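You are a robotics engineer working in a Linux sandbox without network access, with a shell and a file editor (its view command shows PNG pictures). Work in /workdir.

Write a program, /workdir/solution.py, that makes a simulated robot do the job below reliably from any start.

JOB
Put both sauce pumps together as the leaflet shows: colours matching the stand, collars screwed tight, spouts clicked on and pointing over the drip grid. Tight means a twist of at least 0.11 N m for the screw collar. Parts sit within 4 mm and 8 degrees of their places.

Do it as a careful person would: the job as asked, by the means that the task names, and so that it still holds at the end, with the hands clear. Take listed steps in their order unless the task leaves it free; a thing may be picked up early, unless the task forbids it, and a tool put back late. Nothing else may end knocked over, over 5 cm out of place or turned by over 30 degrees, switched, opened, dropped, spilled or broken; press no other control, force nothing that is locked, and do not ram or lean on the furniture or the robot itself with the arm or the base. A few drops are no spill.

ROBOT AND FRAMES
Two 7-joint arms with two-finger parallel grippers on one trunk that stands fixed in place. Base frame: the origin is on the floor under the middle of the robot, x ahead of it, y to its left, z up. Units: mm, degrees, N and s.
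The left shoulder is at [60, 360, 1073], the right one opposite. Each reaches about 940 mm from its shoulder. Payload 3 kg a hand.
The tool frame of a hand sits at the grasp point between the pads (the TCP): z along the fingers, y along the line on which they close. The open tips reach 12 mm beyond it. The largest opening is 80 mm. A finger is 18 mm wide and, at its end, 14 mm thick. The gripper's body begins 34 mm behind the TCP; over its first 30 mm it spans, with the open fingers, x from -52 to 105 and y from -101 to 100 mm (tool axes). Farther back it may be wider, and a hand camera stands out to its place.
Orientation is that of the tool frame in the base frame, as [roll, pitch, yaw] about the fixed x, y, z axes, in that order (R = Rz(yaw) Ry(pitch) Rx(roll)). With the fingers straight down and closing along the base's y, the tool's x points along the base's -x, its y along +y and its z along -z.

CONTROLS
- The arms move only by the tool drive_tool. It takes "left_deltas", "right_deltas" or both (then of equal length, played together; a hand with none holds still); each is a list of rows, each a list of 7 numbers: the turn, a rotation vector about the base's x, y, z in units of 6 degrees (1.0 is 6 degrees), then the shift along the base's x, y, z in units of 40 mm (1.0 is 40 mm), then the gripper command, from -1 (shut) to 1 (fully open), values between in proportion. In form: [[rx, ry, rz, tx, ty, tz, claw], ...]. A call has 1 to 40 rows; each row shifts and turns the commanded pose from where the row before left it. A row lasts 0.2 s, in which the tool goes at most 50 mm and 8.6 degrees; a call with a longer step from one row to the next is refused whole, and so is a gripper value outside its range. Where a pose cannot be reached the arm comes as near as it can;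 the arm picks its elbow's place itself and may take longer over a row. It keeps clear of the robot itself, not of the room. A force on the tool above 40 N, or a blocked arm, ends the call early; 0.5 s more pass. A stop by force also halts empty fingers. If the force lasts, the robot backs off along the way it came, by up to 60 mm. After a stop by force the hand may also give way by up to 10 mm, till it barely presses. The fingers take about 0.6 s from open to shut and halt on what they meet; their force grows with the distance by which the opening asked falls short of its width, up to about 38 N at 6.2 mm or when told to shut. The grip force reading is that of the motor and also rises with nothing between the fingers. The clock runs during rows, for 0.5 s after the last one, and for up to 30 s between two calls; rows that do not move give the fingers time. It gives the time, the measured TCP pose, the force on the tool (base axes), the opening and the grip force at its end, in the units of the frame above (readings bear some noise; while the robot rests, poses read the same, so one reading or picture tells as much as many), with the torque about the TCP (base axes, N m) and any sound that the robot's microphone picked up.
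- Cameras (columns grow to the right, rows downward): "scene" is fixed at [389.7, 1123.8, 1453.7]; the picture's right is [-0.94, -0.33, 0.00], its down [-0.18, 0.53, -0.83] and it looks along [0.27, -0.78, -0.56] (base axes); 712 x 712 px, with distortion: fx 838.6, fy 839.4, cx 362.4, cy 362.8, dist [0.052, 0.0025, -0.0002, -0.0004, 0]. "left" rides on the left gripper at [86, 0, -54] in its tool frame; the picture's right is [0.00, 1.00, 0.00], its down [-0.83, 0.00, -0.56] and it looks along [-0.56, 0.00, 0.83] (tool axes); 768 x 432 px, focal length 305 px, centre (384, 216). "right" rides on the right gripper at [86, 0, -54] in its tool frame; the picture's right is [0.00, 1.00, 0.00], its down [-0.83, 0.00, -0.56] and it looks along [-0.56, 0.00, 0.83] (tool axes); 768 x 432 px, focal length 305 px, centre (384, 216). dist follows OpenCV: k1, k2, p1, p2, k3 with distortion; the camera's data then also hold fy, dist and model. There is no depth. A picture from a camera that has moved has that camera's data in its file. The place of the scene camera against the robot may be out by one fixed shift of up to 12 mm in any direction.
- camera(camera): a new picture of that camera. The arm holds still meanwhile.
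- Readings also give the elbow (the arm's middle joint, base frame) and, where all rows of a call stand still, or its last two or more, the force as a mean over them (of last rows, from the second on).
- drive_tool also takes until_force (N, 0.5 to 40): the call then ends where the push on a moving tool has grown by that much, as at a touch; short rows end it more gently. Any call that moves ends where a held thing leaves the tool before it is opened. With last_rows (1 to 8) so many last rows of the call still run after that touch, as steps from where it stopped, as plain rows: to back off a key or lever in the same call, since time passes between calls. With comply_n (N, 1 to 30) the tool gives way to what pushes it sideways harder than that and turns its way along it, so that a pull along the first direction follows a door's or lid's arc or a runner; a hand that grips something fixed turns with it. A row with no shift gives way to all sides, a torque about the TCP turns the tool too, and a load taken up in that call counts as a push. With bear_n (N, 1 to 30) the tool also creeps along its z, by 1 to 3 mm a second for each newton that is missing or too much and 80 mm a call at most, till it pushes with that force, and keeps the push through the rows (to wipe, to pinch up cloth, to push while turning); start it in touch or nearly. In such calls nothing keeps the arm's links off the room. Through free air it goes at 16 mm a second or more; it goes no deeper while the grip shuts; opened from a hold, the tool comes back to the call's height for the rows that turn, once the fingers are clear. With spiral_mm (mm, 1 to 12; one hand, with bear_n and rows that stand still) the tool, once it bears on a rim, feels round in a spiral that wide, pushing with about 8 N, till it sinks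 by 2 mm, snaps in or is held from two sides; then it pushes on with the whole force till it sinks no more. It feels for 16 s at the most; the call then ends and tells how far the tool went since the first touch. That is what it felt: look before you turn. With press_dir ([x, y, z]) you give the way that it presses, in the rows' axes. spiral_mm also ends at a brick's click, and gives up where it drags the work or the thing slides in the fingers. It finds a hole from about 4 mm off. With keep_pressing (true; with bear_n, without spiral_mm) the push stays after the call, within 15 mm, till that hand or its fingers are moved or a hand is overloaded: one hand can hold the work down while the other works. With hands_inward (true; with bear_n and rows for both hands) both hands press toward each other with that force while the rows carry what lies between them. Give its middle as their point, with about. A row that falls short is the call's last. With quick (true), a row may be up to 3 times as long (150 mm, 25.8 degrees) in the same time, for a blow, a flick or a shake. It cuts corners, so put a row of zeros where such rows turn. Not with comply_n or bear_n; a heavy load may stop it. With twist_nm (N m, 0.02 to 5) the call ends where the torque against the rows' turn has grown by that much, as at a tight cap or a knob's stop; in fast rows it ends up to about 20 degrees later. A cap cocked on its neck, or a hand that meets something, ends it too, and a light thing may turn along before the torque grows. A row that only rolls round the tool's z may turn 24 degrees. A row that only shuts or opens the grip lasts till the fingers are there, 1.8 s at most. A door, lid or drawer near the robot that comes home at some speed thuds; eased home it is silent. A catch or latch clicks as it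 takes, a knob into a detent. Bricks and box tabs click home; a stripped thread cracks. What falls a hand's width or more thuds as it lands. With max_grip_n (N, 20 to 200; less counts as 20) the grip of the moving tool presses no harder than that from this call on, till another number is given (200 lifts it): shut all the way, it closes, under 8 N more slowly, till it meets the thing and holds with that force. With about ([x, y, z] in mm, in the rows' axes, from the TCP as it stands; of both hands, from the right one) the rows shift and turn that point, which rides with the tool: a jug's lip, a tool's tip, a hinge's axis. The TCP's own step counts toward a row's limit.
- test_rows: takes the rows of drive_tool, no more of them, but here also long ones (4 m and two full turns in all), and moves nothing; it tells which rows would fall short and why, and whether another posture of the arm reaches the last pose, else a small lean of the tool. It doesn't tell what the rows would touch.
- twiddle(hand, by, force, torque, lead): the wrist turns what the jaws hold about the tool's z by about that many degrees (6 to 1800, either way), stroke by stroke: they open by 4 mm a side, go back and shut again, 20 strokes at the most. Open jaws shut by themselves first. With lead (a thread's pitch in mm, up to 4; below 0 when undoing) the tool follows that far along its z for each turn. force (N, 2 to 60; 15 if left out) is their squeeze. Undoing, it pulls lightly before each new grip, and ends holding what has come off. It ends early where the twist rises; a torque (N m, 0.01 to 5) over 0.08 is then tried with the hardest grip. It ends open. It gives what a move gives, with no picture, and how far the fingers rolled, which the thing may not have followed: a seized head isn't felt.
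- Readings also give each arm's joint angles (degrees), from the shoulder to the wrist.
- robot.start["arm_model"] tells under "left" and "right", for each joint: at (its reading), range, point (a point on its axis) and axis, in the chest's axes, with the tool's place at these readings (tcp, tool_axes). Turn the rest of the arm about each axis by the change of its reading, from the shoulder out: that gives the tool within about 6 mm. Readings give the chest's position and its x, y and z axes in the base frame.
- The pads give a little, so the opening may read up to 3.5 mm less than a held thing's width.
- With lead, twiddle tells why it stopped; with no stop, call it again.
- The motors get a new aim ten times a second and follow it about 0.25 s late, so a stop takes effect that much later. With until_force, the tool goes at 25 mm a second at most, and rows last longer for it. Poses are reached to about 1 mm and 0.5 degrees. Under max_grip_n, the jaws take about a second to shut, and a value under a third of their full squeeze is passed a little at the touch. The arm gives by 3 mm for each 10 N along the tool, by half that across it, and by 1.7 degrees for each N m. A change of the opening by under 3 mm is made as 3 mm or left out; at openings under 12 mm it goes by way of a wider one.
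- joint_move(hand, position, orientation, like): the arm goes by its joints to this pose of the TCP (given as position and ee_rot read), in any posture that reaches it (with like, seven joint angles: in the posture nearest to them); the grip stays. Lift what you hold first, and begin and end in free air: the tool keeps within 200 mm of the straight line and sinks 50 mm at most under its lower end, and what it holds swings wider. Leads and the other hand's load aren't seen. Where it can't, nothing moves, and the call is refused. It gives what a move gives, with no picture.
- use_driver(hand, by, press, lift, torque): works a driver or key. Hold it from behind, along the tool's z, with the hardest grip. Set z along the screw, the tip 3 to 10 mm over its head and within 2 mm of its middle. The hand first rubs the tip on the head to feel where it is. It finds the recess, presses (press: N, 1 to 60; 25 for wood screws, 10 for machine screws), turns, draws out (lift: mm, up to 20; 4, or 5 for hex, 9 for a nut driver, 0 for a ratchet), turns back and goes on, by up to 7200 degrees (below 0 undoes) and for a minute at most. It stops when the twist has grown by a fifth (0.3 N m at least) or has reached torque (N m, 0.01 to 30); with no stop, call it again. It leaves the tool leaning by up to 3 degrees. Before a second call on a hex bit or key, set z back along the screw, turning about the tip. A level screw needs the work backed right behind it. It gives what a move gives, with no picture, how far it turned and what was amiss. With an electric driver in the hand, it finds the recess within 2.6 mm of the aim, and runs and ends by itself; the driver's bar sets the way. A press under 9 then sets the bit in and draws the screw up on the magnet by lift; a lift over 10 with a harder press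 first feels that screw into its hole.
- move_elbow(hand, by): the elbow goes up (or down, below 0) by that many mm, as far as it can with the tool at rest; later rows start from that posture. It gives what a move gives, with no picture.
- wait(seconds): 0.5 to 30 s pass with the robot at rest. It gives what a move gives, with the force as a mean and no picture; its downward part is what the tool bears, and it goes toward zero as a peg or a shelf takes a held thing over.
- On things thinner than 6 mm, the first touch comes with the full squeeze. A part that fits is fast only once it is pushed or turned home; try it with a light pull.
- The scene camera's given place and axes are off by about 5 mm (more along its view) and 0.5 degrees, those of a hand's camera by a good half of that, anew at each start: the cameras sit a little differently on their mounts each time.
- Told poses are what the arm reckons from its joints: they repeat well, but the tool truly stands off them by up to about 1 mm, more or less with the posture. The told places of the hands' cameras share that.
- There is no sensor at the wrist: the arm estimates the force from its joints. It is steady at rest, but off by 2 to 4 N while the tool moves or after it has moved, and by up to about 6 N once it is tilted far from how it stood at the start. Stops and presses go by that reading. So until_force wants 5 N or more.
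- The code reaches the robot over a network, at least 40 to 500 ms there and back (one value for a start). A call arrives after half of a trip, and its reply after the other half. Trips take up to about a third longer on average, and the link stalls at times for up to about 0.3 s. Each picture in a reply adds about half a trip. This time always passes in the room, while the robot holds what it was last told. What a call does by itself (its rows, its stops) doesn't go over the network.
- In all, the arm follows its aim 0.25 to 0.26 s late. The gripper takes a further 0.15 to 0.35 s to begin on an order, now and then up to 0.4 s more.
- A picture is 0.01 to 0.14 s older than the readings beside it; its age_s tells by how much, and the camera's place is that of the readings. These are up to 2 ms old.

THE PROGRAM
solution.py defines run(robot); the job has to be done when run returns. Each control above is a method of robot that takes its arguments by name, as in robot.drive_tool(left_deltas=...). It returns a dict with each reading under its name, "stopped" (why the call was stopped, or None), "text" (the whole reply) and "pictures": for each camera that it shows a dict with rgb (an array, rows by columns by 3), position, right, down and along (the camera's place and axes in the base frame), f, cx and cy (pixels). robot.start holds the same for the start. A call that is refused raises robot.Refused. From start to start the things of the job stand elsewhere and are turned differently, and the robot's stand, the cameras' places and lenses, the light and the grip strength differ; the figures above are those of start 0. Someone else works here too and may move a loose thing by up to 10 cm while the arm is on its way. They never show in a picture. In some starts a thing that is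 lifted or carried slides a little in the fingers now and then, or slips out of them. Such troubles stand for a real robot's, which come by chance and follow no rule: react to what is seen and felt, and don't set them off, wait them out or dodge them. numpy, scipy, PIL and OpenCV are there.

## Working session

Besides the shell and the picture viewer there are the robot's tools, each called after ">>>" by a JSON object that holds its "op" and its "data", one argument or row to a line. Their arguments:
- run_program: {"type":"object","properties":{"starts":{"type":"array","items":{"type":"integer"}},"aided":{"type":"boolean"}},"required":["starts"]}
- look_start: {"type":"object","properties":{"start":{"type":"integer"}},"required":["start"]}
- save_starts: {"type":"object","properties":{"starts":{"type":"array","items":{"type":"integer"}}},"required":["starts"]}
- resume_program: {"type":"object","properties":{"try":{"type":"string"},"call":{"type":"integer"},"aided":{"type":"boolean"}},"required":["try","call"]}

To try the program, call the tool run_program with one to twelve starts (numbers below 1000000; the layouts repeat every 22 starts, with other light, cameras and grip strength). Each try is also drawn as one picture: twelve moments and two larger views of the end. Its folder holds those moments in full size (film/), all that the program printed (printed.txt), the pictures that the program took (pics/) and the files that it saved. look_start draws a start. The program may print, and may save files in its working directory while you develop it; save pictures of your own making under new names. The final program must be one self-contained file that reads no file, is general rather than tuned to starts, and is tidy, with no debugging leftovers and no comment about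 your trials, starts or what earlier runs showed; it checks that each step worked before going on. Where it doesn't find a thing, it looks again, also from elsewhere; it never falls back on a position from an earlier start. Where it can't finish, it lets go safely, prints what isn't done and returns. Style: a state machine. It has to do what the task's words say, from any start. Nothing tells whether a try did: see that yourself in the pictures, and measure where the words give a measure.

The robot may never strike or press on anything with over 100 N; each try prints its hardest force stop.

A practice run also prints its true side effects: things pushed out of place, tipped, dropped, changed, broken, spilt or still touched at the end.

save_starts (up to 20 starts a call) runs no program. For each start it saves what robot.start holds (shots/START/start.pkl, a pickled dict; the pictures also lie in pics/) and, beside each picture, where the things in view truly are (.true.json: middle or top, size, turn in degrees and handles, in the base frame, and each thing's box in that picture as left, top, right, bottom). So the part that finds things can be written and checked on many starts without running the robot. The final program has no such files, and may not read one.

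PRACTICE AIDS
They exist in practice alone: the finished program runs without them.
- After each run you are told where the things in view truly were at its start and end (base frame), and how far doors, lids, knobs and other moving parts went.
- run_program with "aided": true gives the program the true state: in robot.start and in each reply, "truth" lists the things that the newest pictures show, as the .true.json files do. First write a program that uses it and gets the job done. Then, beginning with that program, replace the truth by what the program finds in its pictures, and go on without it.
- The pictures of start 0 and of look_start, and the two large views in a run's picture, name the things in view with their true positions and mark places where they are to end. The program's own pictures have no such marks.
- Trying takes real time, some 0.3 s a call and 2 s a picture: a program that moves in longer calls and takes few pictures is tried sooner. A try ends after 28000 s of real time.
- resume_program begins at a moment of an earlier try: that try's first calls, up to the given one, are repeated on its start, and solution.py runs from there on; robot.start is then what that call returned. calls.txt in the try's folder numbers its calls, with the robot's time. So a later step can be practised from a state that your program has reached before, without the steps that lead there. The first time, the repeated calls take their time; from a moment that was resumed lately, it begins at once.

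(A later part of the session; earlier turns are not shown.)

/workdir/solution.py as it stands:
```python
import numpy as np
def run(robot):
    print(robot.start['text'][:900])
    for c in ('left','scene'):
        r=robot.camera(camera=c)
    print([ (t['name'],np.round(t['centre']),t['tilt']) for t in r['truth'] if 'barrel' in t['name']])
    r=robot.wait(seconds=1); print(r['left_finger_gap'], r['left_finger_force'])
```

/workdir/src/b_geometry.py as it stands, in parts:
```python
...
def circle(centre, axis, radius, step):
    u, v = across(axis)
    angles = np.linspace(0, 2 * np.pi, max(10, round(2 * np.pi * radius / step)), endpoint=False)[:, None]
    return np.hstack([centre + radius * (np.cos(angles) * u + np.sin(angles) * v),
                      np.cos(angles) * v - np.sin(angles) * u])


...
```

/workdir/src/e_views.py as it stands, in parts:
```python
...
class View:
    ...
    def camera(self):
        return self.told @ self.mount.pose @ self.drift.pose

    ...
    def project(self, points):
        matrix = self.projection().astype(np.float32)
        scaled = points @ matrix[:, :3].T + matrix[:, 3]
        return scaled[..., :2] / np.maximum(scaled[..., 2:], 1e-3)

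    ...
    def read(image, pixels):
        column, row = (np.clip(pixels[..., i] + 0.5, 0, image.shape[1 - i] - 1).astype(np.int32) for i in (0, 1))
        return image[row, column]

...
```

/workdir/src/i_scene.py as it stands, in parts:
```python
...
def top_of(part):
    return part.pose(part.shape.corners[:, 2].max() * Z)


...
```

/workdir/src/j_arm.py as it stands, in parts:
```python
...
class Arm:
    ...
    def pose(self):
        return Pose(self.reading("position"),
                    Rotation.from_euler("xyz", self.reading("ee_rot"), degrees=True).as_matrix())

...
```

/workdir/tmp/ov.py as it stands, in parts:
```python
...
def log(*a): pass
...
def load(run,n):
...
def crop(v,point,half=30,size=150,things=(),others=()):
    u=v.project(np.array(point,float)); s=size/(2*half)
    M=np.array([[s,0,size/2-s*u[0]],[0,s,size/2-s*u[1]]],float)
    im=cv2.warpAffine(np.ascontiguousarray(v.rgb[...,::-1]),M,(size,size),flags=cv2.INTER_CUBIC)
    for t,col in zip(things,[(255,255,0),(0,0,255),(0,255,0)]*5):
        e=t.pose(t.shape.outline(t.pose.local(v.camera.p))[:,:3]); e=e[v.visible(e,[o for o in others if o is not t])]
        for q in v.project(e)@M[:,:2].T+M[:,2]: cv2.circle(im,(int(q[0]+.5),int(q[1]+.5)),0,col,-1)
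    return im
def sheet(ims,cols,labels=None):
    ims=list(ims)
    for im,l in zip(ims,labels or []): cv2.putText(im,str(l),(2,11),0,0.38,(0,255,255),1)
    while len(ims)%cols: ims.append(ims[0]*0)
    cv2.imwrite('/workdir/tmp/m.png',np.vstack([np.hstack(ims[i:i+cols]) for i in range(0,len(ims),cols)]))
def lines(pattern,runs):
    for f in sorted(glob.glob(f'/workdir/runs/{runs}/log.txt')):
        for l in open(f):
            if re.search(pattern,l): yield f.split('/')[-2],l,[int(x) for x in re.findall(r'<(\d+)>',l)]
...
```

```bash
cd /workdir && cat src/k_job.py dev.py build.py
```

```text
# --------------------------------------------------------------------------
# The job, as a state machine: each state is a method that returns the next
# --------------------------------------------------------------------------

SURVEY_HEIGHT = TABLE + 260
SURVEY = {"right": [(620, 100, 0), (620, -100, 0), (620, -300, 0), (770, -250, 0), (740, 0, 0), (700, 80, -90),
                    (750, -100, -90), (750, -290, 90), (740, -60, 90), (760, -120, 180)],
          "left": [(620, 700, 0), (770, 620, 0), (770, 380, 0), (620, 480, 0), (620, 240, 0), (750, 320, 90),
                   (720, 90, 90), (760, 330, -90), (750, 700, -90), (790, 500, 180), (790, 230, 180)]}
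BACK_OFF = 25
AIM_OFFSETS = ((0, 0), (0, 0), (1.6, 0), (-1.6, 0), (0, 1.6), (0, -1.6))
TIGHTENING_HEIGHT, THREAD_PITCH, TIGHTENING_TORQUE = 138, 3, 0.2
TIGHTENING_TURNS = (360, 360, 360, 120, 120, 120, 120, 120)
CLICK_FORCES = (27, 34)
MOST_SETBACKS = 14


def backed_off(tool):
    return tool.shifted(-BACK_OFF * tool.axis)


class Job:
    def __init__(self, robot):
        self.arms = {hand: Arm(robot, hand) for hand in HANDS}
        self.arm = self.arms["left"]
        self.scene = Scene()
        self.steps = [(kind, index) for step in LEAFLET_STEPS for index, kind in enumerate(step)] + [(SPOUTS[0], 0)]
        self.hints, self.stand_lost = {}, False
        self.transfer = self.held = None
        self.shunned, self.counts = [], collections.Counter()

    def run(self):
        state = self.survey
        while state:
            log("STATE", state.__name__, self.steps[0][0].name if self.steps else "")
            try:
                state = state()
            except Setback as setback:
                print("Setback:", setback)
                log("SETBACK", setback)
                self.counts["setbacks"] += 1
                state = self.recover if self.counts["setbacks"] <= MOST_SETBACKS else self.give_up

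    # ----- looking

    @property
    def kind(self):
        return self.steps[0][0]

    @property
    def pump(self):
        return self.scene.pumps[self.steps[0][1]]

    def surroundings(self, without=None):
        return Surroundings(self.scene.things(without))

    def use(self, hand):
        """Makes the hand the working one, with the other out of its way."""
        if self.arm.hand != hand:
            self.arm.park(self.surroundings())
        self.arm = self.arms[hand]

    def views_from(self, poses):
        surroundings, views = self.surroundings(), []
        for pose in poses:
            self.arm.travel(pose, surroundings, self.load())
            if self.held is None and self.arm.opening < WIDE_OPEN:
                self.arm.grip(WIDE_OPEN)
            views.append(self.arm.look())
        return views

    def sweep(self):
        """Pictures of the whole table, from stations that shift a little after each setback."""
        views = []
        shift = RANDOM.uniform(-30, 10, 3) * min(self.counts["setbacks"], 1)
        for hand, stations in SURVEY.items():
            self.use(hand)
            views += self.views_from(Pose(shift + (x, y, SURVEY_HEIGHT), turn(Z, yaw) @ DOWN) for x, y, yaw in stations)
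        return views

    def look_at(self, target, distance, count, overhead=False):
        if self.held is None:
            self.use(nearest_hand(target))
        poses = viewpoints(self.arm, target, distance, count, self.surroundings(), overhead)
        return self.views_from(poses)

    def watch_stand(self, views):
        if not self.scene.track(views, [] if self.held is None else [self.transfer.part]):
            self.stand_lost = True
            raise Setback("the stand is no longer where it was")

    def lose(self, part, reason):
        """Forgets where a part is, so that it will be sought near its last place."""
        self.scene.forget(part)
        self.hints[part.kind] = part.middle
        raise Setback(f"the {part.kind.name} {reason}")

    # ----- holding

    def grasp(self, part, grip, tool, opening):
        """Comes down on a part, correcting the aim by two pictures, and closes the fingers on it."""
        arm, surroundings = self.arm, self.surroundings(without=part)
        part.pose = tool @ grip.pose.inverse()
        views = self.views_from([tool.shifted(hover_rise(part.kind, part.pose) * Z)])
        if not self.scene.refine(part, views):
            self.lose(part, "is no longer where it was")
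        arm.opening = opening
        arm.move(backed_off(surroundings.lifted(part.pose @ grip.pose, opening)).shifted(22 * Z))
        if not self.scene.refine(part, views + [arm.look()]):
            self.lose(part, "is no longer where it was")
        tool = surroundings.lifted(part.pose @ grip.pose, opening)
        if not (arm.approach(backed_off(tool)) and arm.approach(tool.shifted(-6 * tool.axis)) and arm.approach(tool)):
            self.miss(part, opening, "could not be reached")
        arm.grip(0, 200 if part.kind in SPOUTS else 25)
        log("closed", arm.gap, grip.width)
        if not -4.5 < arm.gap - grip.width < 2.5:
            self.miss(part, opening, "was not gripped as planned")
        held = arm.pose.inverse() @ part.pose
        pinch = held @ grip.pose
        self.held = held.turned(align(pinch.R[:, 1], Y), pinch.p).shifted(-pinch.p[1] * Y)

    def miss(self, part, opening, reason):
        self.shunned.append((self.arm.hand, self.arm.pose.R))
        self.withdraw(opening)
        self.lose(part, reason)

    def withdraw(self, opening):
        self.arm.grip(opening)
        self.held = None
        self.arm.move(backed_off(self.arm.pose), step=6)
        self.arm.slide(25 * Z)

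    def load(self):
        return np.zeros((0, 3)) if self.held is None else self.held(self.transfer.part.shape.corners)

    def feel_load(self):
        part = self.transfer.part
        part.pose = self.arm.pose @ self.held
        if self.arm.gap < self.transfer.grip.width - 5:
            self.held = None
            self.lose(part, "slipped out of the fingers")

    def see_load(self):
        """Takes a picture and follows in it how the part sits between the fingers."""
        self.feel_load()
        part, view = self.transfer.part, self.arm.look()
        part.pose = view.tool @ self.held
        log("load", LoadProbe(part, view, self.held, self.scene.things()))
        self.scene.follow(part, view)
        self.held = view.tool.inverse() @ part.pose
        return view

    def actual_grip(self):
        return self.transfer.grip._replace(pose=self.held.inverse())

    def tool_for(self, target):
        """The tool's pose that brings the held part to an upright target by the least turn."""
        rotation = (self.arm.pose @ self.held).R
        rotation = align(rotation[:, 2], Z) @ rotation
        if self.kind.period:
            fold = 360 / self.kind.period
            rotation = turn(Z, wrap(fold * (heading(target.R[:, 0]) - heading(rotation[:, 0]))) / fold) @ rotation
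        return Pose(target.p, rotation) @ self.held.inverse()

    def click_on(self, spout):
        """Presses the held spout down till its catch snaps, and takes the push off again."""
        arm, start = self.arm, self.arm.pose
        for force in CLICK_FORCES:
            if not arm.snaps:
                arm.slide(-22 * Z, step=2, until_force=force)
                log("pressed", force, arm.pose.p - start.p, arm.reading("contact_force"), arm.snaps, arm.reply["stopped"])
                arm.move(start.shifted(-1.0 * Z), step=3)
        spout.fast = arm.snaps > 0

    # ----- states

    def survey(self):
        views = self.sweep()
        self.scene.furnish(views)
        for kind in SEARCH_ORDER:
            hint = self.scene.find(kind, views)
            if self.scene.missing(kind):
                self.hints[kind] = hint
        return self.choose

    def search(self):
        kind, place = self.hints.popitem()
        views = []
        if place is not None:
            views = self.look_at(np.append(place[:2], MAT), 290, 4)
            self.scene.find(kind, views)
        if self.scene.missing(kind):
            self.scene.find(kind, views + self.sweep())
        return self.choose

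    def seek_stand(self):
        if not self.scene.find_stand(self.look_at(self.scene.stand.middle, 340, 4)):
            raise Setback("the stand is not to be seen")
        self.stand_lost = False
        return self.recover

    def choose(self):
        scene = self.scene
        if self.hints:
            return self.search
        if not self.steps:
            return self.finish
        if self.kind in self.pump.parts:
            return self.inspect_bore if self.kind.hidden else self.inspect
        parts = [part for part in scene.loose if part.kind is self.kind]
        if not parts:
            self.hints[self.kind] = None
            raise Setback(f"no {self.kind.name} is to be found")
        self.transfer = scene.next_transfer(parts, self.pump, self.shunned)
        if self.transfer is None:
            self.lose(parts[0], "can't be taken where it lies")
        log("plan", self.transfer.part, self.transfer.hand, self.transfer.cost, self.transfer.grip.pose.p, angle_between(-self.transfer.grip.pose.axis, Z), angle_between(-self.transfer.tool.axis, Z), self.transfer.opening, self.transfer.stopover and self.transfer.stopover.p)
        return self.pick

    def pick(self):
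        _, part, hand, grip, tool, opening, stopover = self.transfer
        self.use(hand)
        self.grasp(part, grip, tool, opening)
        self.scene.forget(part)
        self.see_load()
        rise = hover_rise(part.kind, part.pose)
        for shift, step in ((12, 6), (rise - 12, 18)):
            self.arm.slide(shift * Z, step=step)
            self.feel_load()
        return self.put_aside if stopover else self.fit_part

    def put_aside(self):
        arm, part, surroundings = self.arm, self.transfer.part, self.surroundings()
        self.counts["setbacks"] += 0.5
        choices = [self.transfer.stopover] if self.transfer.stopover else stopovers(part.kind, surroundings, self.scene.table)
        self.transfer = self.transfer._replace(stopover=None)
        holds = min((Holds(part.kind, [self.actual_grip()], pose, surroundings) for pose in choices),
                    key=lambda each: each.cost(arm.hand), default=None)
        if holds is None or not np.isfinite(holds.cost(arm.hand)):
            raise Setback(f"the {part.kind.name} can't be put down there")
        tool, opening = holds.choice(arm.hand)
        rest = tool @ self.held
        arm.travel(tool.shifted(hover_rise(part.kind, rest) * Z), surroundings, self.load())
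        for height in (25, 6):
            self.see_load()
            arm.move(rest.shifted(height * Z) @ self.held.inverse(), step=height / 2)
        self.feel_load()
        arm.slide(-14 * Z, step=3, until_force=TOUCH_FORCE)
        self.feel_load()
        log("put down", part.pose.p - rest.p, arm.reading("contact_force"), arm.reply["stopped"])
        self.withdraw(opening)
        part.settle(self.scene.ground())
        self.scene.loose.append(part)
        return self.choose

    def fit_part(self):
        arm, kind, pump, part = self.arm, self.kind, self.pump, self.transfer.part
        surroundings = self.surroundings()
        holds = min(seatings(kind, [self.actual_grip()], pump.seat(kind.release), surroundings),
                    key=lambda each: each.cost(arm.hand))
        if not np.isfinite(holds.cost(arm.hand)):
            return self.put_aside
        tool, opening = holds.choice(arm.hand)
        swivel = pump.seat(kind.release).inverse() @ holds.pose
        aside = turn(Z, heading(tool.R[:, 1]) - 90)[:, :2] @ AIM_OFFSETS[self.counts["misses"] % len(AIM_OFFSETS)]
        arm.travel(tool.shifted(hover_rise(kind, holds.pose) * Z), surroundings, self.load())
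        for height in (28, 10, 3):
            view = self.see_load()
            self.watch_stand([view])
            log("aim", part, view)
            arm.approach(self.tool_for(pump.mouth(kind.entry + height).shifted(aside) @ swivel))
        self.feel_load()
        arm.snaps = 0
        arm.lower(np.diff(pump.way_in(kind), axis=0))
        self.feel_load()
        short = part.pose.p[2] - pump.seat(kind.release).p[2]
        log("inserted", short, arm.reading("contact_force"), arm.reply["stopped"])
        if short > 2.5:
            self.counts["misses"] += 1
            arm.slide((kind.entry - kind.release + 30 - short) * Z, step=8)
            raise Setback(f"the {kind.name} did not go in")
        if kind in SPOUTS:
            self.click_on(part)
        self.withdraw(opening)
        pump.parts[kind] = part
        return self.choose

    def inspect_bore(self):
        kind, pump = self.kind, self.pump
        views = self.look_at(top_of(pump.parts[BARRELS]), 125, 1, overhead=True)
        self.watch_stand(views)
        log("bore", kind.name, views[0].project(pump.seat(64).p), views[0])
        return self.advance

    def inspect(self):
        kind, pump = self.kind, self.pump
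        part = pump.parts[kind]
        views = self.look_at(top_of(part), 170, 2 + self.counts["doubts"])
        self.watch_stand(views)
        if not self.scene.seated(part, pump, views):
            self.counts["doubts"] += 1
            if self.counts["doubts"] % 3 == 0:
                self.lose(part, "is not in its place")
            raise Setback(f"the {kind.name} is not clearly seen in its place")
        log("bore", "empty", pump.seat(64).p, self.look_at(top_of(part), 125, 1, overhead=True)[0]) if kind is BARRELS else None
        if kind is COLLARS and not (part.fast and pump.height_of(part) < kind.home + 3):
            return self.tighten
        if kind in SPOUTS and (abs(pump.spout_error(part)) > 3.5 or not part.fast and not self.counts["adjustments"]):
            return self.adjust_spout
        return self.advance

    def tighten(self):
        """Screws the collar down till the twist rises; one that has jammed high up is first undone."""
        pump, collar = self.pump, self.pump.parts[COLLARS]
        self.counts["setbacks"] += 2
        self.use(nearest_hand(pump.seat(TIGHTENING_HEIGHT).p))
        arm, tool = self.arm, upright_tool(self.arm.hand, pump.seat(TIGHTENING_HEIGHT).p)
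        self.watch_stand(self.views_from([tool.shifted(-55 * tool.axis)]))
        undoing = int(collar.fast) * (1 + round((COLLARS.release - pump.height_of(collar)) / THREAD_PITCH))
        collar.fast = False
        for degrees in (-360,) * undoing + TIGHTENING_TURNS:
            arm.opening = 52
            place = pump.seat(TIGHTENING_HEIGHT + THREAD_PITCH * abs(degrees) / 360).p
            if not arm.approach(Pose(place, align(arm.pose.axis, tool.axis) @ arm.pose.R)):
                raise Setback("the collar could not be reached")
            collar.fast = arm.twiddle(degrees, TIGHTENING_TORQUE * (1 if degrees > 0 else 2), THREAD_PITCH) and degrees > 0
            log("twiddle", arm.pose.p - place, angle_between(arm.pose.axis, -Z), arm.joints, arm.gap, [line for line in arm.reply["text"].split("\n") if not line.startswith(("left", "right", "chest", "clock"))])
            if collar.fast:
                break
        self.withdraw(52)
        collar.pose, pump.parts[PLUNGERS].pose = pump.seat(COLLARS.home), pump.seat(PLUNGERS.home)
        return self.inspect

    def adjust_spout(self):
        """Takes the spout on its pump again, turns it toward the drip grid and presses it if it has not clicked."""
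        pump, spout = self.pump, self.pump.parts[self.kind]
        self.counts["adjustments"] += 1
        self.counts["setbacks"] += 1
        self.use(nearest_hand(top_of(spout)))
        arm, by = self.arm, float(np.clip(pump.spout_error(spout), -95, 95))
        tool = turning_grip(arm.hand, spout.pose, by)
        self.watch_stand(self.views_from([tool.shifted(-55 * tool.axis)]))
        arm.opening = 46
        if not arm.approach(Pose(spout.pose(SPOUT_GRIP_HEIGHT * Z), tool.R)):
            raise Setback(f"the {self.kind.name} could not be reached")
        arm.grip(0, 200)
        arm.slide(np.zeros(3), -by * arm.pose.axis)
        spout.pose = spout.pose.turned(turn(Z, by), spout.pose.p)
        arm.snaps = int(spout.fast)
        self.click_on(spout)
        self.withdraw(46)
        return self.inspect

    def advance(self):
        self.steps.pop(0)
        self.shunned.clear()
        self.counts.clear()
        return self.choose

    def recover(self):
        if self.held is not None:
            self.feel_load()
        if self.stand_lost:
            return self.seek_stand
        if self.held is not None:
            self.counts["carries"] += 1
            due = self.transfer.part.kind is self.kind and self.counts["carries"] % 4
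            return self.fit_part if due else self.put_aside
        return self.choose if self.scene.stand else self.survey

    def give_up(self):
        try:
            if self.held is not None:
                self.put_aside()
            self.arm.park(self.surroundings())
        except Setback:
            if self.held is not None:
                self.arm.lower([-200 * Z])
                self.withdraw(self.arm.gap + 12)
        print("Not done:", ", ".join(dict.fromkeys(f"{kind.name} ({PUMP_NAMES[index]} pump)" for kind, index in self.steps)))

    def finish(self):
        self.arm.park(self.surroundings())
        print("Both pumps are put together.")


def run(robot):
    Job(robot).run()


# ---- development hooks (not in the final build)
import os, pickle, time, traceback
cv2.setNumThreads(1)
np.set_printoptions(precision=1, suppress=True, linewidth=200)
DEV = dict(job=None, truth=[], n=0, clock=0, pics=0)
_view_init = View.__init__
def _init(self, picture, *a):
    _view_init(self, picture, *a); self.jpg = cv2.imencode('.jpg', picture['rgb'][..., ::-1], [1, 92])[1]; self.number = DEV['pics']; self.truth = DEV['truth']
View.__init__ = _init

def _part(p):
    s = f"{p.kind.name}@{p.middle} T{angle_between(p.pose.axis, Z):.1f}"
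    c = [t for t in DEV['truth'] or [] if p.kind.name in t['name']]
    if c:
        t = min(c, key=lambda t: np.linalg.norm(t['centre'] - p.middle))
        s += f" err{p.middle - t['centre']} T{t['tilt']}"
    return s

def _overlay(v):
    job = DEV['job']; things = job.scene.things()
    if job.held is not None: things = things + [job.transfer.part]
    im = cv2.resize(cv2.imdecode(v.jpg, 1), None, fx=2, fy=2, interpolation=cv2.INTER_CUBIC); c = v.camera
    for t in things:
        e = t.pose(t.shape.outline(t.pose.local(c.p))[:, :3]); e = e[v.visible(e, [o for o in things if o is not t])]
        for u in ((v.pixels(c.local(e)) + .5) * 2).astype(int): cv2.circle(im, (int(u[0]), int(u[1])), 1, (255, 255, 0), -1)
    os.makedirs('ov', exist_ok=True); cv2.imwrite(f'ov/{v.number:03d}.jpg', im, [1, 80])
    pickle.dump(dict(things=[(getattr(getattr(t, 'kind', None), 'name', None) or ('stand' if t.shape is STAND else 'leaflet' if t.shape is LEAFLET else f'rack{RACKS.index(t.shape)}'), t.pose.p, t.pose.R) for t in things],
                     mount=(v.mount.pose.p, v.mount.pose.R), tool=(v.tool.p, v.tool.R), told=(v.told.p, v.told.R), f=v.focus, c=v.centre, gap=v.gap, truth=v.truth, rgb=v.jpg,
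                     held=None if job.held is None else (job.held.p, job.held.R), table=job.scene.table), open(f'ov/{v.number:03d}.pkl', 'wb'))
    return f"<{v.number}>"

class LoadProbe:
    def __init__(self, part, view, held, others):
        t = Part(part.kind, view.tool @ held); s0 = edge_support(t, [view], others) or 0
        fit([Freedom([t], (2, 1, 2, 1, 3, 1), view.tool.shifted(t.middle - view.tool.p))], [view], others, (8, 5, 3, 2))
        d = view.tool.local(t.middle) - held(part.shape.middle); r = rotation_vector(view.tool.R.T @ t.pose.R @ held.R.T)
        self.s = f"{_part(part)} sup{s0:.2f}->{edge_support(t, [view], others) or 0:.2f} d{d} r{r} gap{view.gap} {_overlay(view)}"

def log(*args):
    out = []
    for a in args:
        if isinstance(a, Part): out.append(_part(a))
        elif isinstance(a, View): out.append(_overlay(a))
        elif isinstance(a, LoadProbe): out.append(a.s)
        elif isinstance(a, (float, np.floating)): out.append(f"{a:.2f}")
        else: out.append(str(a))
    with open('log.txt', 'a') as f: f.write(f"{DEV['clock']:.0f} #{DEV['n']} " + ' '.join(out) + '\n')

class _Robot:
    def __init__(self, robot): self._r = robot; self.start = robot.start; self.Refused = robot.Refused
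    def __getattr__(self, name):
        def call(**k):
            r = getattr(self._r, name)(**k); DEV['n'] += 1; DEV['clock'] = r.get('clock', DEV['clock'])
            if name == 'camera': DEV['truth'] = r.get('truth'); DEV['pics'] += 1
            for line in r.get('text', '').split('\n'):
                if 'heard' in line: log('   >>', line)
            return r
        return call

def run(robot):
    DEV['job'] = job = Job(_Robot(robot))
    if os.path.exists('/workdir/steps.txt'): job.steps = job.steps[:int(open('/workdir/steps.txt').read())]
    try: job.run()
    except Exception:
        log(traceback.format_exc()); print(traceback.format_exc()[-600:])
    log('cpu', time.process_time())
import glob,sys,re
src=''.join(open(f).read() for f in sorted(glob.glob('/workdir/src/*.py')))
if 'final' in sys.argv:
    src=''.join(l for l in src.splitlines(True) if not re.match(r'\s*log\(',l))
else:
    src="import os; os.environ['OMP_NUM_THREADS']='1'; os.environ['OPENBLAS_NUM_THREADS']='1'\n"+src+open('/workdir/dev.py').read()
compile(src,'solution.py','exec'); open('/workdir/solution.py','w').write(src); print(len(src.splitlines()),'lines')
```

```bash
cd /workdir && cat tmp/ov.py; echo ------; cat tmp/a2.py; echo ------; cat tmp/a3.py; echo ------; cat tmp/a4.py; echo; echo -----; cat tmp/p2.py; cat tmp/lg.sh
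```

```text
"""offline access to the overlays' pickles"""
import sys,glob,pickle,re,types,os
os.environ['OMP_NUM_THREADS']='1'; os.environ['OPENBLAS_NUM_THREADS']='1'
src=''.join(open(f).read() for f in sorted(glob.glob('/workdir/src/*.py')))
def log(*a): pass
exec(compile(src,'src','exec'))
np.set_printoptions(precision=1,suppress=True,linewidth=200)
KINDS={k.name:k for k in SEARCH_ORDER}
def load(run,n):
    d=pickle.load(open(f'/workdir/runs/{run}/ov/{int(n):03d}.pkl','rb'))
    rgb=cv2.imdecode(d['rgb'],1)[...,::-1]
    told,tool=Pose(*d['told']),Pose(*d['tool'])
    pic=dict(rgb=rgb,f=d['f'],cx=d['c'][0]+.5,cy=d['c'][1]+.5,position=told.p,right=told.R[:,0],down=told.R[:,1],along=told.R[:,2])
    m=Correction([3,3,5,.3,.3,.3]); m.pose=Pose(*d['mount'])
    v=View(pic,m,tool.inverse()@told,d['gap']); v.rgb=rgb; v.truth=d['truth']; v.held=d['held'] and Pose(*d['held']); v.table=d['table']
    things=[]
    for name,p,R in d['things']:
        things.append(Part(KINDS[name],Pose(p,R)) if name in KINDS else Thing(dict(stand=STAND,leaflet=LEAFLET,rack0=RACKS[0],rack1=RACKS[1])[name],Pose(p,R)))
    return v,things
def crop(v,point,half=30,size=150,things=(),others=()):
    u=v.project(np.array(point,float)); s=size/(2*half)
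    M=np.array([[s,0,size/2-s*u[0]],[0,s,size/2-s*u[1]]],float)
    im=cv2.warpAffine(np.ascontiguousarray(v.rgb[...,::-1]),M,(size,size),flags=cv2.INTER_CUBIC)
    for t,col in zip(things,[(255,255,0),(0,0,255),(0,255,0)]*5):
        e=t.pose(t.shape.outline(t.pose.local(v.camera.p))[:,:3]); e=e[v.visible(e,[o for o in others if o is not t])]
        for q in v.project(e)@M[:,:2].T+M[:,2]: cv2.circle(im,(int(q[0]+.5),int(q[1]+.5)),0,col,-1)
    return im
def sheet(ims,cols,labels=None):
    ims=list(ims)
    for im,l in zip(ims,labels or []): cv2.putText(im,str(l),(2,11),0,0.38,(0,255,255),1)
    while len(ims)%cols: ims.append(ims[0]*0)
    cv2.imwrite('/workdir/tmp/m.png',np.vstack([np.hstack(ims[i:i+cols]) for i in range(0,len(ims),cols)]))
def lines(pattern,runs):
    for f in sorted(glob.glob(f'/workdir/runs/{runs}/log.txt')):
        for l in open(f):
            if re.search(pattern,l): yield f.split('/')[-2],l,[int(x) for x in re.findall(r'<(\d+)>',l)]
def vec(l,key='@'): return np.array(re.search(re.escape(key)+r'\[([^\]]*)\]',l).group(1).split(),float)
def nearest(things,p,name=None): return min((t for t in things if isinstance(t,Part) and (name is None or t.kind.name==name)),key=lambda t:np.linalg.norm(t.middle-p))
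import json
def raw(run,call,gap=80):
    """the view taken by that call"""
    calls=[int(l.split()[0]) for l in open(f'/workdir/runs/{run}/calls.txt') if l.split()[-1]=='camera']
    files=sorted(glob.glob(f'/workdir/runs/{run}/pics/*.png'),key=lambda f:int(os.path.basename(f).split('_')[0]))[3:]
    f=files[calls.index(call)]; hand=f.split('_')[-1][:-4]; pic=json.load(open(f[:-3]+'json')); pic['rgb']=cv2.imread(f)[...,::-1]
    for o in sorted(glob.glob(f'/workdir/runs/{run}/ov/*.pkl')):
        if hand in files[int(os.path.basename(o)[:3])-1]: break
    d=pickle.load(open(o,'rb')); m=Correction([3,3,5,.3,.3,.3]); m.pose=Pose(*d['mount'])
    v=View(pic,m,Pose(*d['tool']).inverse()@Pose(*d['told']),gap); v.rgb=pic['rgb']; return v
def cams(run,a,b): return [c for c in (int(l.split()[0]) for l in open(f'/workdir/runs/{run}/calls.txt') if l.split()[-1]=='camera') if a<c<=b]
def scene_of(run,n):
    v,things=load(run,n); sc=Scene(); sc.table=v.table
    sc.racks=[t for t in things if t.shape in RACKS]; sc.leaflets=[t for t in things if t.shape is LEAFLET]; sc.stand=[t for t in things if t.shape is STAND][0]
    sc.pumps=[Pump(sc.stand,x) for x in span(POCKET_X)]
    for t in things[:-1] if v.held else things:
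        if isinstance(t,Part):
            q=sc.stand.pose.local(t.pose.p); on=[p for p in sc.pumps if np.hypot(q[0]-p.x,q[1]-POCKET_Y)<9]
            if on: on[0].parts[t.kind]=t
            else: sc.loose.append(t)
    return sc
------
exec(open('/workdir/tmp/ov.py').read())
import time
def best_fit(shape, poses, spread, frame, views, others, count=4, blur=2):
    trials=[Thing(shape,p) for p in poses]
    trials.sort(key=lambda t: edge_support(t,views,others,blur) or 0)
    for t in trials[-count:]:
        fit([Freedom([t],spread,frame)],views,others,(4,3,2,2)); t.support=edge_support(t,views,others) or 0
    return sorted(trials[-count:],key=Thing.merit)[::-1]
LEANS=[(a,b) for a in np.arange(-6,6.1,1.5) for b in np.arange(-6,6.1,1.5) if np.hypot(a,b)<6.4]
ims=[];labels=[]
for run in sorted(glob.glob('/workdir/runs/0[12][90]_start*')):
    run=run.split('/')[-1]
    if not os.path.exists(f'/workdir/runs/{run}/ov') or not glob.glob(f'/workdir/runs/{run}/ov/*.pkl'): continue
    L=open(f'/workdir/runs/{run}/log.txt').read().split('\n')
    fresh=False
    for l in L:
        if 'STATE fit_part collar' in l: fresh=True
        if ' inspect plunger@' in l or (' aim collar' in l and fresh):
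            fresh=False
            ids=[int(x) for x in re.findall(r'<(\d+)>',l)]
            vs=[load(run,i) for i in ids]; things=vs[0][1]; views=[v for v,_ in vs]
            pl=nearest(things,vec(l),'plunger'); bar=nearest(things,pl.middle,'barrel'); others=[t for t in things if t is not pl]
            seat=Pose((*top_of(bar)[:2],pl.pose.p[2])); piv=seat(8*Z)
            t0=time.time()
            r=best_fit(PLUNGER,[seat.turned(turn((a,b,0),1),piv) for a,b in LEANS],(0.5,0.5,0.3,2,2,0.01),Pose(piv),views,others)
            tr=min([t for t in views[-1].truth if 'plunger' in t['name']],key=lambda t:np.linalg.norm(t['centre']-pl.middle))
            print(run[4:],l.split()[2][:4],ids,'old',(top_of(pl)-seat.p)[:2],'new',top_of(r[0])-seat(63.5*Z),[round(t.support,2) for t in r],'err',r[0].middle-tr['centre'],'T',round(angle_between(r[0].pose.axis,Z),1),tr['tilt'],round(time.time()-t0,1))
            if 'aim' in l: ims.append(crop(views[0],top_of(r[0]),22,130,[r[0]],others)); labels.append(run[9:]+':'+str(ids[0]))
sheet(ims,10,labels)
------
exec(open('/workdir/tmp/ov.py').read())
import time,sys
from multiprocessing import Pool
SPREAD=(1,0.3,2,0.3,3,2)
def one(a):
    run,ids=a; out=[]
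        v,things=load(run,i); part=things[-1]; others=things[:-1]
        if part.kind is BALLS or not v.truth: return []
        if k==0: held=v.held; seen=held
        pose=v.tool@seen; closing=v.tool.R[:,1]
        pivot=Pose(pose.local(v.tool.p)*Z,turn(Z,heading(closing@pose.R)-90))
        acc=False; best=None; now=edge_support(Thing(part.shape,pose),[v],others) or 0
        if k==0:
            best=best_fit(part.shape,[pose],(1,0.7,1,0.5,1.5,1),pivot,[v],others); seen=v.tool.inverse()@best.pose; ref=best.support; now=ref; rv=v
        elif now<0.8*ref:
            down=-unit(Z-closing[2]*closing); centre=pose(pivot.p)
            for angles,drops,spread in (((0,),range(0,15),(0.5,0.3,1,0.3,0.5,2)),(range(-40,41,2),(0,),(0.7,0.3,0.7,0.3,2,2)),(range(-8,9,2),range(0,15,2),SPREAD)):
                poses=[pose.turned(turn(closing,a),centre).shifted(s*down) for s in drops for a in angles]
                best=best_fit(part.shape,poses,spread,pivot,[v],others)
                new=v.tool.inverse()@best.pose
                before=edge_support(Thing(part.shape,rv.tool@new),[rv],[]) or 0
                if best.support>max(now+0.15,before+0.15,0.85*ref,0.5):
                    acc=True; held=new@seen.inverse()@held; seen=new; rv=v; ref=best.support; break
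        part.pose=v.tool@held
        c=[t for t in v.truth if part.kind.name in t['name']]
        if not c: continue
        tr=min(c,key=lambda t:np.linalg.norm(t['centre']-part.middle))
        out.append(dict(run=run,id=i,k=k,name=part.kind.name,ref=ref,now=now,best=best.support if best else 0,acc=acc,e=part.middle-tr['centre'],T0=angle_between(part.pose.axis,Z),T=tr['tilt'],old=(v.tool@v.held)(part.shape.middle)-tr['centre']))
    return out
if __name__=='__main__':
    jobs=[]
    for run,l,ids in lines(r' load | closed ','0[12][90]_start*'):
        if ' closed ' in l: jobs.append((run,[]))
        elif os.path.exists(f'/workdir/runs/{run}/ov/{ids[0]:03d}.pkl'): jobs[-1][1].append(ids[0])
    with Pool(2) as p: R=sum(p.map(one,jobs,4),[])
    pickle.dump(R,open('/workdir/tmp/follow.pkl','wb'))
------
import pickle,numpy as np
np.set_printoptions(precision=1,suppress=True,linewidth=200)
R=pickle.load(open('/workdir/tmp/follow.pkl','rb'))
print(len(R),sum(r['best']>0 and r['k']>0 for r in R), np.percentile([r['ref'] for r in R if r['k']==0],[0,5,50,100]))
last=None
for r in R:
    slid=np.linalg.norm(r['e'])>3.3 or abs(r['T0']-r['T'])>3.5
    key=(r['run'],r['id']-r['k'])
    if r['acc'] or slid and (key!=last or 0): print(r['run'][4:],r['id'],r['k'],r['name'][-8:],'S' if slid else '-','A' if r['acc'] else '-',f"{r['ref']:.2f} {r['now']:.2f} {r['best']:.2f}",r['old'],r['e'],f"T{r['T0']:.0f} {r['T']}")
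    last=key if slid else None

-----
# dry run of the planner on the cached scenes
exec(open('/workdir/tmp/p1.py').read().split("if __name__")[0])
def lean(R): return round(angle_between(-R[:,2],Z))
def nm(k): return k.name.split()[-1][:3]
def diag(sc,part):
    kind=part.kind; su=Surroundings(sc.things(part)); H=Holds(kind,kind.grips,part.pose,su)
    w=np.repeat([g.width for g in kind.grips],H.variants)
    o=(np.abs(H.rotations[:,2,1])<.52)&(H.rotations[:,2,2]<.05); lf=.6-su.room(finger_points(w+7),H.places,H.rotations,2); rm=2-su.room(PALM,H.places,H.rotations,6)
    out=f"\n  {kind.name} {part.middle} axis {part.pose.axis.round(2).tolist()} free {np.isfinite(H.costs).sum(1)}"; rows=[]
    for h in HANDS:
        q,st=postures(h,H.places,H.rotations); q2,st2=postures(h,H.places+hover_rise(kind,part.pose)*Z,H.rotations); ar=su.arm_room(h,q)
        for i in np.flatnonzero(o&np.isfinite(st)):
            g=kind.grips[i//H.variants]; jump=np.abs(q[i]-q2[i]).max()
            rows.append((max(lf[i]-g.slack,0)+max(rm[i]-g.slack,0)/2+max(8-ar[i],0)/4+3*(jump>45),f"\n    {h[0]} at{g.pose.p.round().tolist()} t{angle_between(-g.pose.axis,Z):.0f} lean{angle_between(-H.rotations[i][:,2],Z):.0f} cam{H.rotations[i][2,0]:.1f} lift{lf[i]:.1f} palm{rm[i]:.0f} slack{g.slack} arm{ar[i]:.0f} st{st[i]:.1f},{st2[i]:.1f} jump{jump:.0f}"))
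    return out+''.join(r[1] for r in sorted(rows)[:2])
for s in map(int,sys.argv[1:]):
    sc=undump(pickle.load(open(f'/workdir/tmp/scene{s}.pkl','rb'))); out=[]; t0=time.time(); n=0; notes=''
    def do(tr,goal=None):
        global n; n+=1
        su=Surroundings(sc.things(tr.part)); H=[Holds(tr.part.kind,[tr.grip],tr.stopover,su)] if tr.stopover else seatings(tr.part.kind,[tr.grip],goal,su); tool,op=min(H,key=lambda h:h.best[HANDS.index(tr.hand),0]).choice(tr.hand)
        if tr.stopover: tr.part.pose=tr.stopover
        return f"{tr.hand[0].upper()}{lean(tr.tool.R)}{'t' if tr.opening-tr.grip.width<8 else ''}>{lean(tool.R)}{'t' if op-tr.grip.width<8 else ''}"+(f"({tr.cost:.0f})" if tr.cost>8 else '')
    for part in list(sc.loose):
        if part.kind not in JARS and sc.hemmed_in(part):
            tr=sc.plan_aside(part)
            if np.isfinite(tr.cost): out.append('*'+nm(part.kind)+':'+do(tr))
            else: out.append('*'+nm(part.kind)+':FAIL'); notes+=diag(sc,part)
    for step in LEAFLET_STEPS:
        for kind,pump in zip(step,sc.pumps):
            c=[p for p in sc.loose if p.kind is kind]
            if not c: continue
            msg=nm(kind)+':'; k=0
            for leg in range(5):
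                tr=min((sc.plan(p,pump) for p in c),key=lambda t:t.cost); k+=1
                if not np.isfinite(tr.cost):
                    b=[sc.plan_aside(o) for o in sc.blockers(tr.part)]; b=[t for t in b if np.isfinite(t.cost)]
                    if not b: msg+='FAIL'; notes+=diag(sc,tr.part); k=9; break
                    tr=min(b,key=lambda t:t.cost); msg+='['+nm(tr.part.kind)+']'
                msg+=do(tr,pump.seat(kind.release))
                if tr.stopover is None: break
                msg+=','
            part=tr.part; sc.loose.remove(part); part.pose=pump.seat(112 if kind is COLLARS else kind.release); pump.parts[kind]=part
            if k>1 or tr.cost>3: out.append(msg)
    print(s,' '.join(out),n,f'{time.time()-t0:.0f}s',notes,flush=True)
#!/bin/bash
# lg.sh run from to
cut -c1-200 /workdir/runs/$1/log.txt | grep -v "${4:-travel\|approach\|STATE\|refine\| aim }" | sed -e 's/stopped in row.*/STOP/' -e 's/  */ /g' -e 's/\[ /[/g' | awk -v a=${2:-0} -v b=${3:-99999} '$1>=a && $1<=b'
```

```bash
cd /workdir && python - <<'EOF'
import re
def sub(path, old, new, count=1):
    s=open(path).read()
    assert s.count(old)>=1, (path, old)
    assert count!=1 or s.count(old)==1, (path, old, s.count(old))
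    open(path,'w').write(s.replace(old,new))
open('tmp/ed.py','w').write('''def sub(path, old, new, count=1):
    path='/workdir/'+path
    s=open(path).read()
    assert s.count(old)>=1, (path, old)
    assert count!=1 or s.count(old)==1, (path, old, s.count(old))
    open(path,'w').write(s.replace(old,new))
def between(path, start, end, new):
    path='/workdir/'+path
    s=open(path).read()
    assert s.count(start)==1, (path, start, s.count(start))
    a=s.index(start); b=s.index(end,a+1) if end else len(s)
    open(path,'w').write(s[:a]+new+s[b:])
''')
EOF
grep -h "SETBACK" runs/020_start*/log.txt | sed -e 's/^[0-9]* #[0-9]* //' | sort | uniq -c | sort -rn; for r in runs/020_start*; do grep -B4 "slipped out" $r/log.txt | grep -v approach | cut -c1-150 | sed -e "s/^/${r:9}: /" -e 's/  */ /g'; done | head -50
```

```text
     13 SETBACK the sesame oil spout can't be taken where it lies
     13 SETBACK the collar did not go in
     13 SETBACK no barrel is to be found
      8 SETBACK the sesame oil jar did not go in
      6 SETBACK the ball can't be taken where it lies
      6 SETBACK no ball is to be found
      4 SETBACK the sesame oil spout did not go in
      4 SETBACK the barrel did not go in
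      4 SETBACK the ball was not gripped as planned
      2 SETBACK the soy sauce jar did not go in
      2 SETBACK the plunger is not clearly seen in its place
      2 SETBACK the left arm was stopped on its way
      2 SETBACK the barrel slipped out of the fingers
      1 SETBACK the spring slipped out of the fingers
      1 SETBACK the sesame oil spout slipped out of the fingers
      1 SETBACK the sesame oil spout is no longer where it was
      1 SETBACK the sesame oil jar slipped out of the fingers
      1 SETBACK the sesame oil jar is no longer where it was
      1 SETBACK the plunger slipped out of the fingers
      1 SETBACK the barrel was not gripped as planned
      1 SETBACK the ball is no longer where it was
start18: 554 #304 >> heard: thud
start18: 554 #304 travel left [839.9 140.5 967.5] 865.00 [ 3.3 44.1 -2.6 73. -4.9 70.6 -38.9] 136.10 stopped (left hand): the held thing left the tool
start18: 554 #304 SETBACK the left arm was stopped on its way
start18: 554 #304 STATE recover plunger
start18: 554 #304 SETBACK the plunger slipped out of the fingers
start2: 128 #52 closed 69.80 70
start2: 128 #53 load sesame oil jar@[906. 656.9 794.5] T1.1 err[ 0. -0.1 1.5] T0 sup0.36->0.85 d[ 0.2 -0.4 0.2] r[ 0.1 -0.7 0.2] gap69.8 <24>
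start2: 128 #53 follow 0.75 0.36 0.85 [-0.2 -0.3 -0. ] [-0.1 -0.8 -0. ]
start2: 132 #55 SETBACK the sesame oil jar slipped out of the fingers
start5: 346 #192 closed 24.40 26
start5: 346 #193 load barrel@[653.4 -87.3 768.4] T72.9 err[-0.6 -0.3 1.4] T73 sup0.67->0.87 d[ 0.1 -0.1 0.1] r[ 0.6 -0.2 -0.4] gap24.4 <59>
start5: 346 #193 follow 0.37 0.67 0.86 [-0.1 -0.2 0. ] [-0.1 -0.2 0.5]
start5: 350 #195 SETBACK the barrel slipped out of the fingers
start8: 620 #381 closed 14.80 15.20
start8: 620 #382 load spring@[ 773.7 -125.2 765.3] T0.3 err[-0.3 -1.2 0.3] T1 sup0.39->0.62 d[-2.1 -0.2 0.5] r[-0.4 1.8 -0.1] gap14.8 <110>
start8: 620 #382 follow 0.94 0.39 0.54 [ 0.3 -0. 0.9] [ 0. -0.7 -0. ]
start8: 623 #384 SETBACK the spring slipped out of the fingers
start9: 235 #113 closed 24.60 26
start9: 235 #114 load barrel@[811.8 407.8 793.2] T0.2 err[-0.2 -0.2 0.2] T0 sup0.62->0.78 d[ 0.2 0.5 -0.3] r[-0.1 0.1 -0. ] gap24.6 <40>
start9: 235 #114 follow 0.59 0.62 0.78 [-0.2 0.4 0.3] [0.2 0.1 0. ]
start9: 239 #116 SETBACK the barrel slipped out of the fingers
start9: --
start9: 1222 #591 STATE fit_part sesame oil spout
start9: 1223 #592 travel left [769.3 183. 971.9] 865.00 [-11.1 40. -0.1 85.8 0.7 54. -45. ] 38.00 stopped (left hand): the held thing left the tool
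start9: 1223 #592 SETBACK the left arm was stopped on its way
start9: 1223 #592 STATE recover sesame oil spout
start9: 1223 #592 SETBACK the sesame oil spout slipped out of the fingers
```

```bash
cd /workdir && cat > tmp/c1.py <<'EOF'
exec(open('/workdir/tmp/ov.py').read())
ims={'empty':[],'ball':[],'spring':[]}
for run,l,ids in lines(r' bore ','020_start*'):
    k=l.split()[3]
    v,things=load(run,ids[0])
    bar=min((t for t in things if isinstance(t,Part) and t.kind is BARRELS),key=lambda t:np.linalg.norm(top_of(t)[:2]-v.camera.p[:2]))
    if len(ims[k])<16: ims[k].append(crop(v,top_of(bar),32,112))
sheet(sum(ims.values(),[]),8)
print({k:len(v) for k,v in ims.items()})
EOF
python tmp/c1.py
```

```text
{'empty': 16, 'ball': 16, 'spring': 16}
```

View /workdir/tmp/m.png

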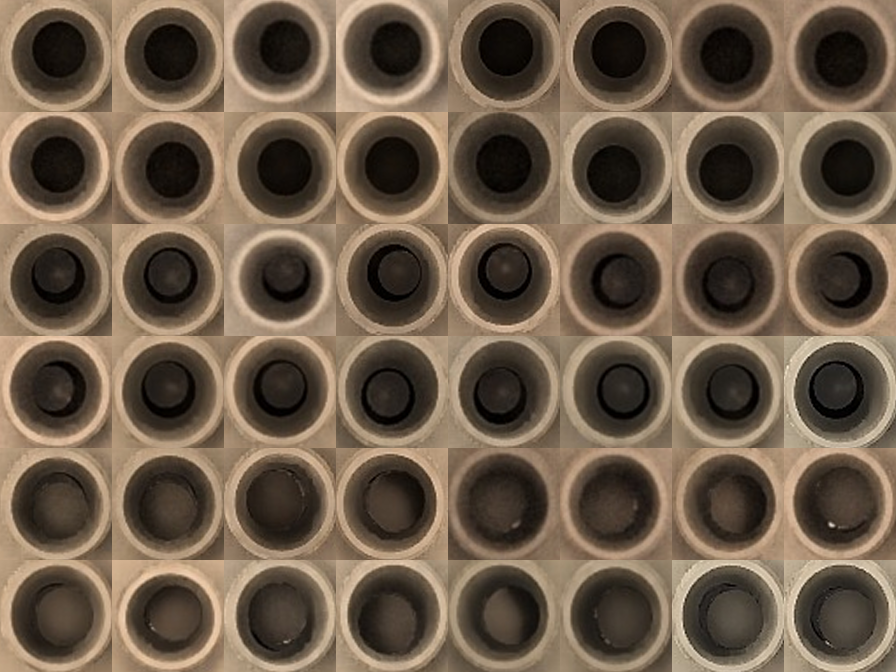

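```bash
cd /workdir && cat > tmp/c2.py <<'EOF'
exec(open('/workdir/tmp/ov.py').read())
R={'empty':[],'ball':[],'spring':[]}
def sh(v,pts): return (v.read(v.tones,v.project(pts)).mean(1)/1000.)**2
for run,l,ids in lines(r' bore ','0[12][90]_start*'):
    k=l.split()[3]
    try: v,things=load(run,ids[0])
    except Exception: continue
    bar=min((t for t in things if isinstance(t,Part) and t.kind is BARRELS),key=lambda t:np.linalg.norm(top_of(t)[:2]-v.camera.p[:2]))
    ring=lambda z,rs: sh(v,bar.pose(np.vstack([circle(z*Z,Z,r,0.7)[:,:3] for r in rs])))
    c=np.median(ring(48,(1,2,3,4))); rim=np.median(ring(106,(11.3,))); wall=np.median(ring(90,(9.7,))); dark=np.percentile(ring(40,np.arange(5,10.1,.5)),10)
    R[k].append((c,rim,wall,dark,c/rim,c/wall,c/dark))
np.set_printoptions(precision=2)
for k,r in R.items(): print(k,len(r)); print(np.percentile(r,[0,10,50,90,100],axis=0))
EOF
python tmp/c2.py
```

```text
empty 21
[[ 14.4  126.4   53.15   9.77   0.1    0.25   1.36]
 [ 17.22 139.19  56.7   10.93   0.11   0.28   1.41]
 [ 20.01 162.94  66.32  13.55   0.12   0.29   1.49]
 [ 23.3  185.54  81.45  15.4    0.15   0.32   1.67]
 [ 25.36 198.75  86.56  16.97   0.19   0.34   1.69]]
ball 23
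[[ 39.25 147.    56.84   7.19   0.23   0.52   2.55]
 [ 40.67 156.4   62.13   7.37   0.25   0.61   3.04]
 [ 44.2  169.18  67.5    8.81   0.26   0.65   4.72]
 [ 49.73 187.96  75.4   14.     0.27   0.7    5.95]
 [ 51.67 196.26  82.7   20.27   0.3    0.72   6.39]]
spring 22
[[ 52.12 128.27  50.83  23.54   0.32   0.74   1.52]
 [ 63.3  149.54  56.72  25.52   0.38   0.99   1.81]
 [ 69.36 168.93  64.91  34.69   0.42   1.12   2.04]
 [ 80.86 185.88  70.07  39.56   0.49   1.29   2.68]
 [ 92.68 190.48  76.26  40.84   0.53   1.36   3.37]]
```

```bash
cd /workdir && cat > tmp/c2.py <<'EOF'
exec(open('/workdir/tmp/ov.py').read())
R={'empty':[],'ball':[],'spring':[]}
def sh(v,pts): return (v.read(v.tones,v.project(pts)).mean(1)/1000.)**2
for run,l,ids in lines(r' bore ','0[12][90]_start*'):
    k=l.split()[3]
    try: v,things=load(run,ids[0])
    except Exception: continue
    bar=min((t for t in things if isinstance(t,Part) and t.kind is BARRELS),key=lambda t:np.linalg.norm(top_of(t)[:2]-v.camera.p[:2]))
    ring=lambda z,rs: sh(v,bar.pose(np.vstack([circle(z*Z,Z,r,0.7)[:,:3] for r in rs])))
    rim=np.median(ring(106,(11.3,))); wall=np.median(ring(92,(9.7,))); g=np.sqrt(rim*wall)
    R[k].append((np.median(ring(48,(1,2,3,4)))/wall,np.median(ring(48,(1,2,3,4)))/g,np.percentile(ring(85,(1,2,3,4,5,6)),25)/wall,np.percentile(ring(85,(1,2,3,4,5,6)),25)/g,np.percentile(ring(85,(1,2,3,4,5,6)),10)/wall, np.exp(np.log(ring(85,(1,2,3,4,5,6))).mean())/wall, np.percentile(ring(48,(1,2,3,4)),25)/wall))
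np.set_printoptions(precision=2)
for k,r in R.items(): print(k,len(r)); print(np.percentile(r,[0,50,100],axis=0))
EOF
python tmp/c2.py
```

```text
empty 21
[[0.25 0.16 0.2  0.13 0.17 0.22 0.23]
 [0.29 0.19 0.22 0.14 0.19 0.25 0.27]
 [0.34 0.23 0.27 0.18 0.22 0.29 0.32]]
ball 23
[[0.51 0.34 0.17 0.11 0.09 0.33 0.49]
 [0.64 0.41 0.26 0.17 0.14 0.41 0.59]
 [0.71 0.46 0.43 0.27 0.29 0.49 0.62]]
spring 22
[[0.74 0.48 0.58 0.38 0.43 0.64 0.7 ]
 [1.09 0.68 0.82 0.51 0.66 0.93 1.04]
 [1.34 0.82 0.99 0.6  0.86 1.04 1.21]]
```

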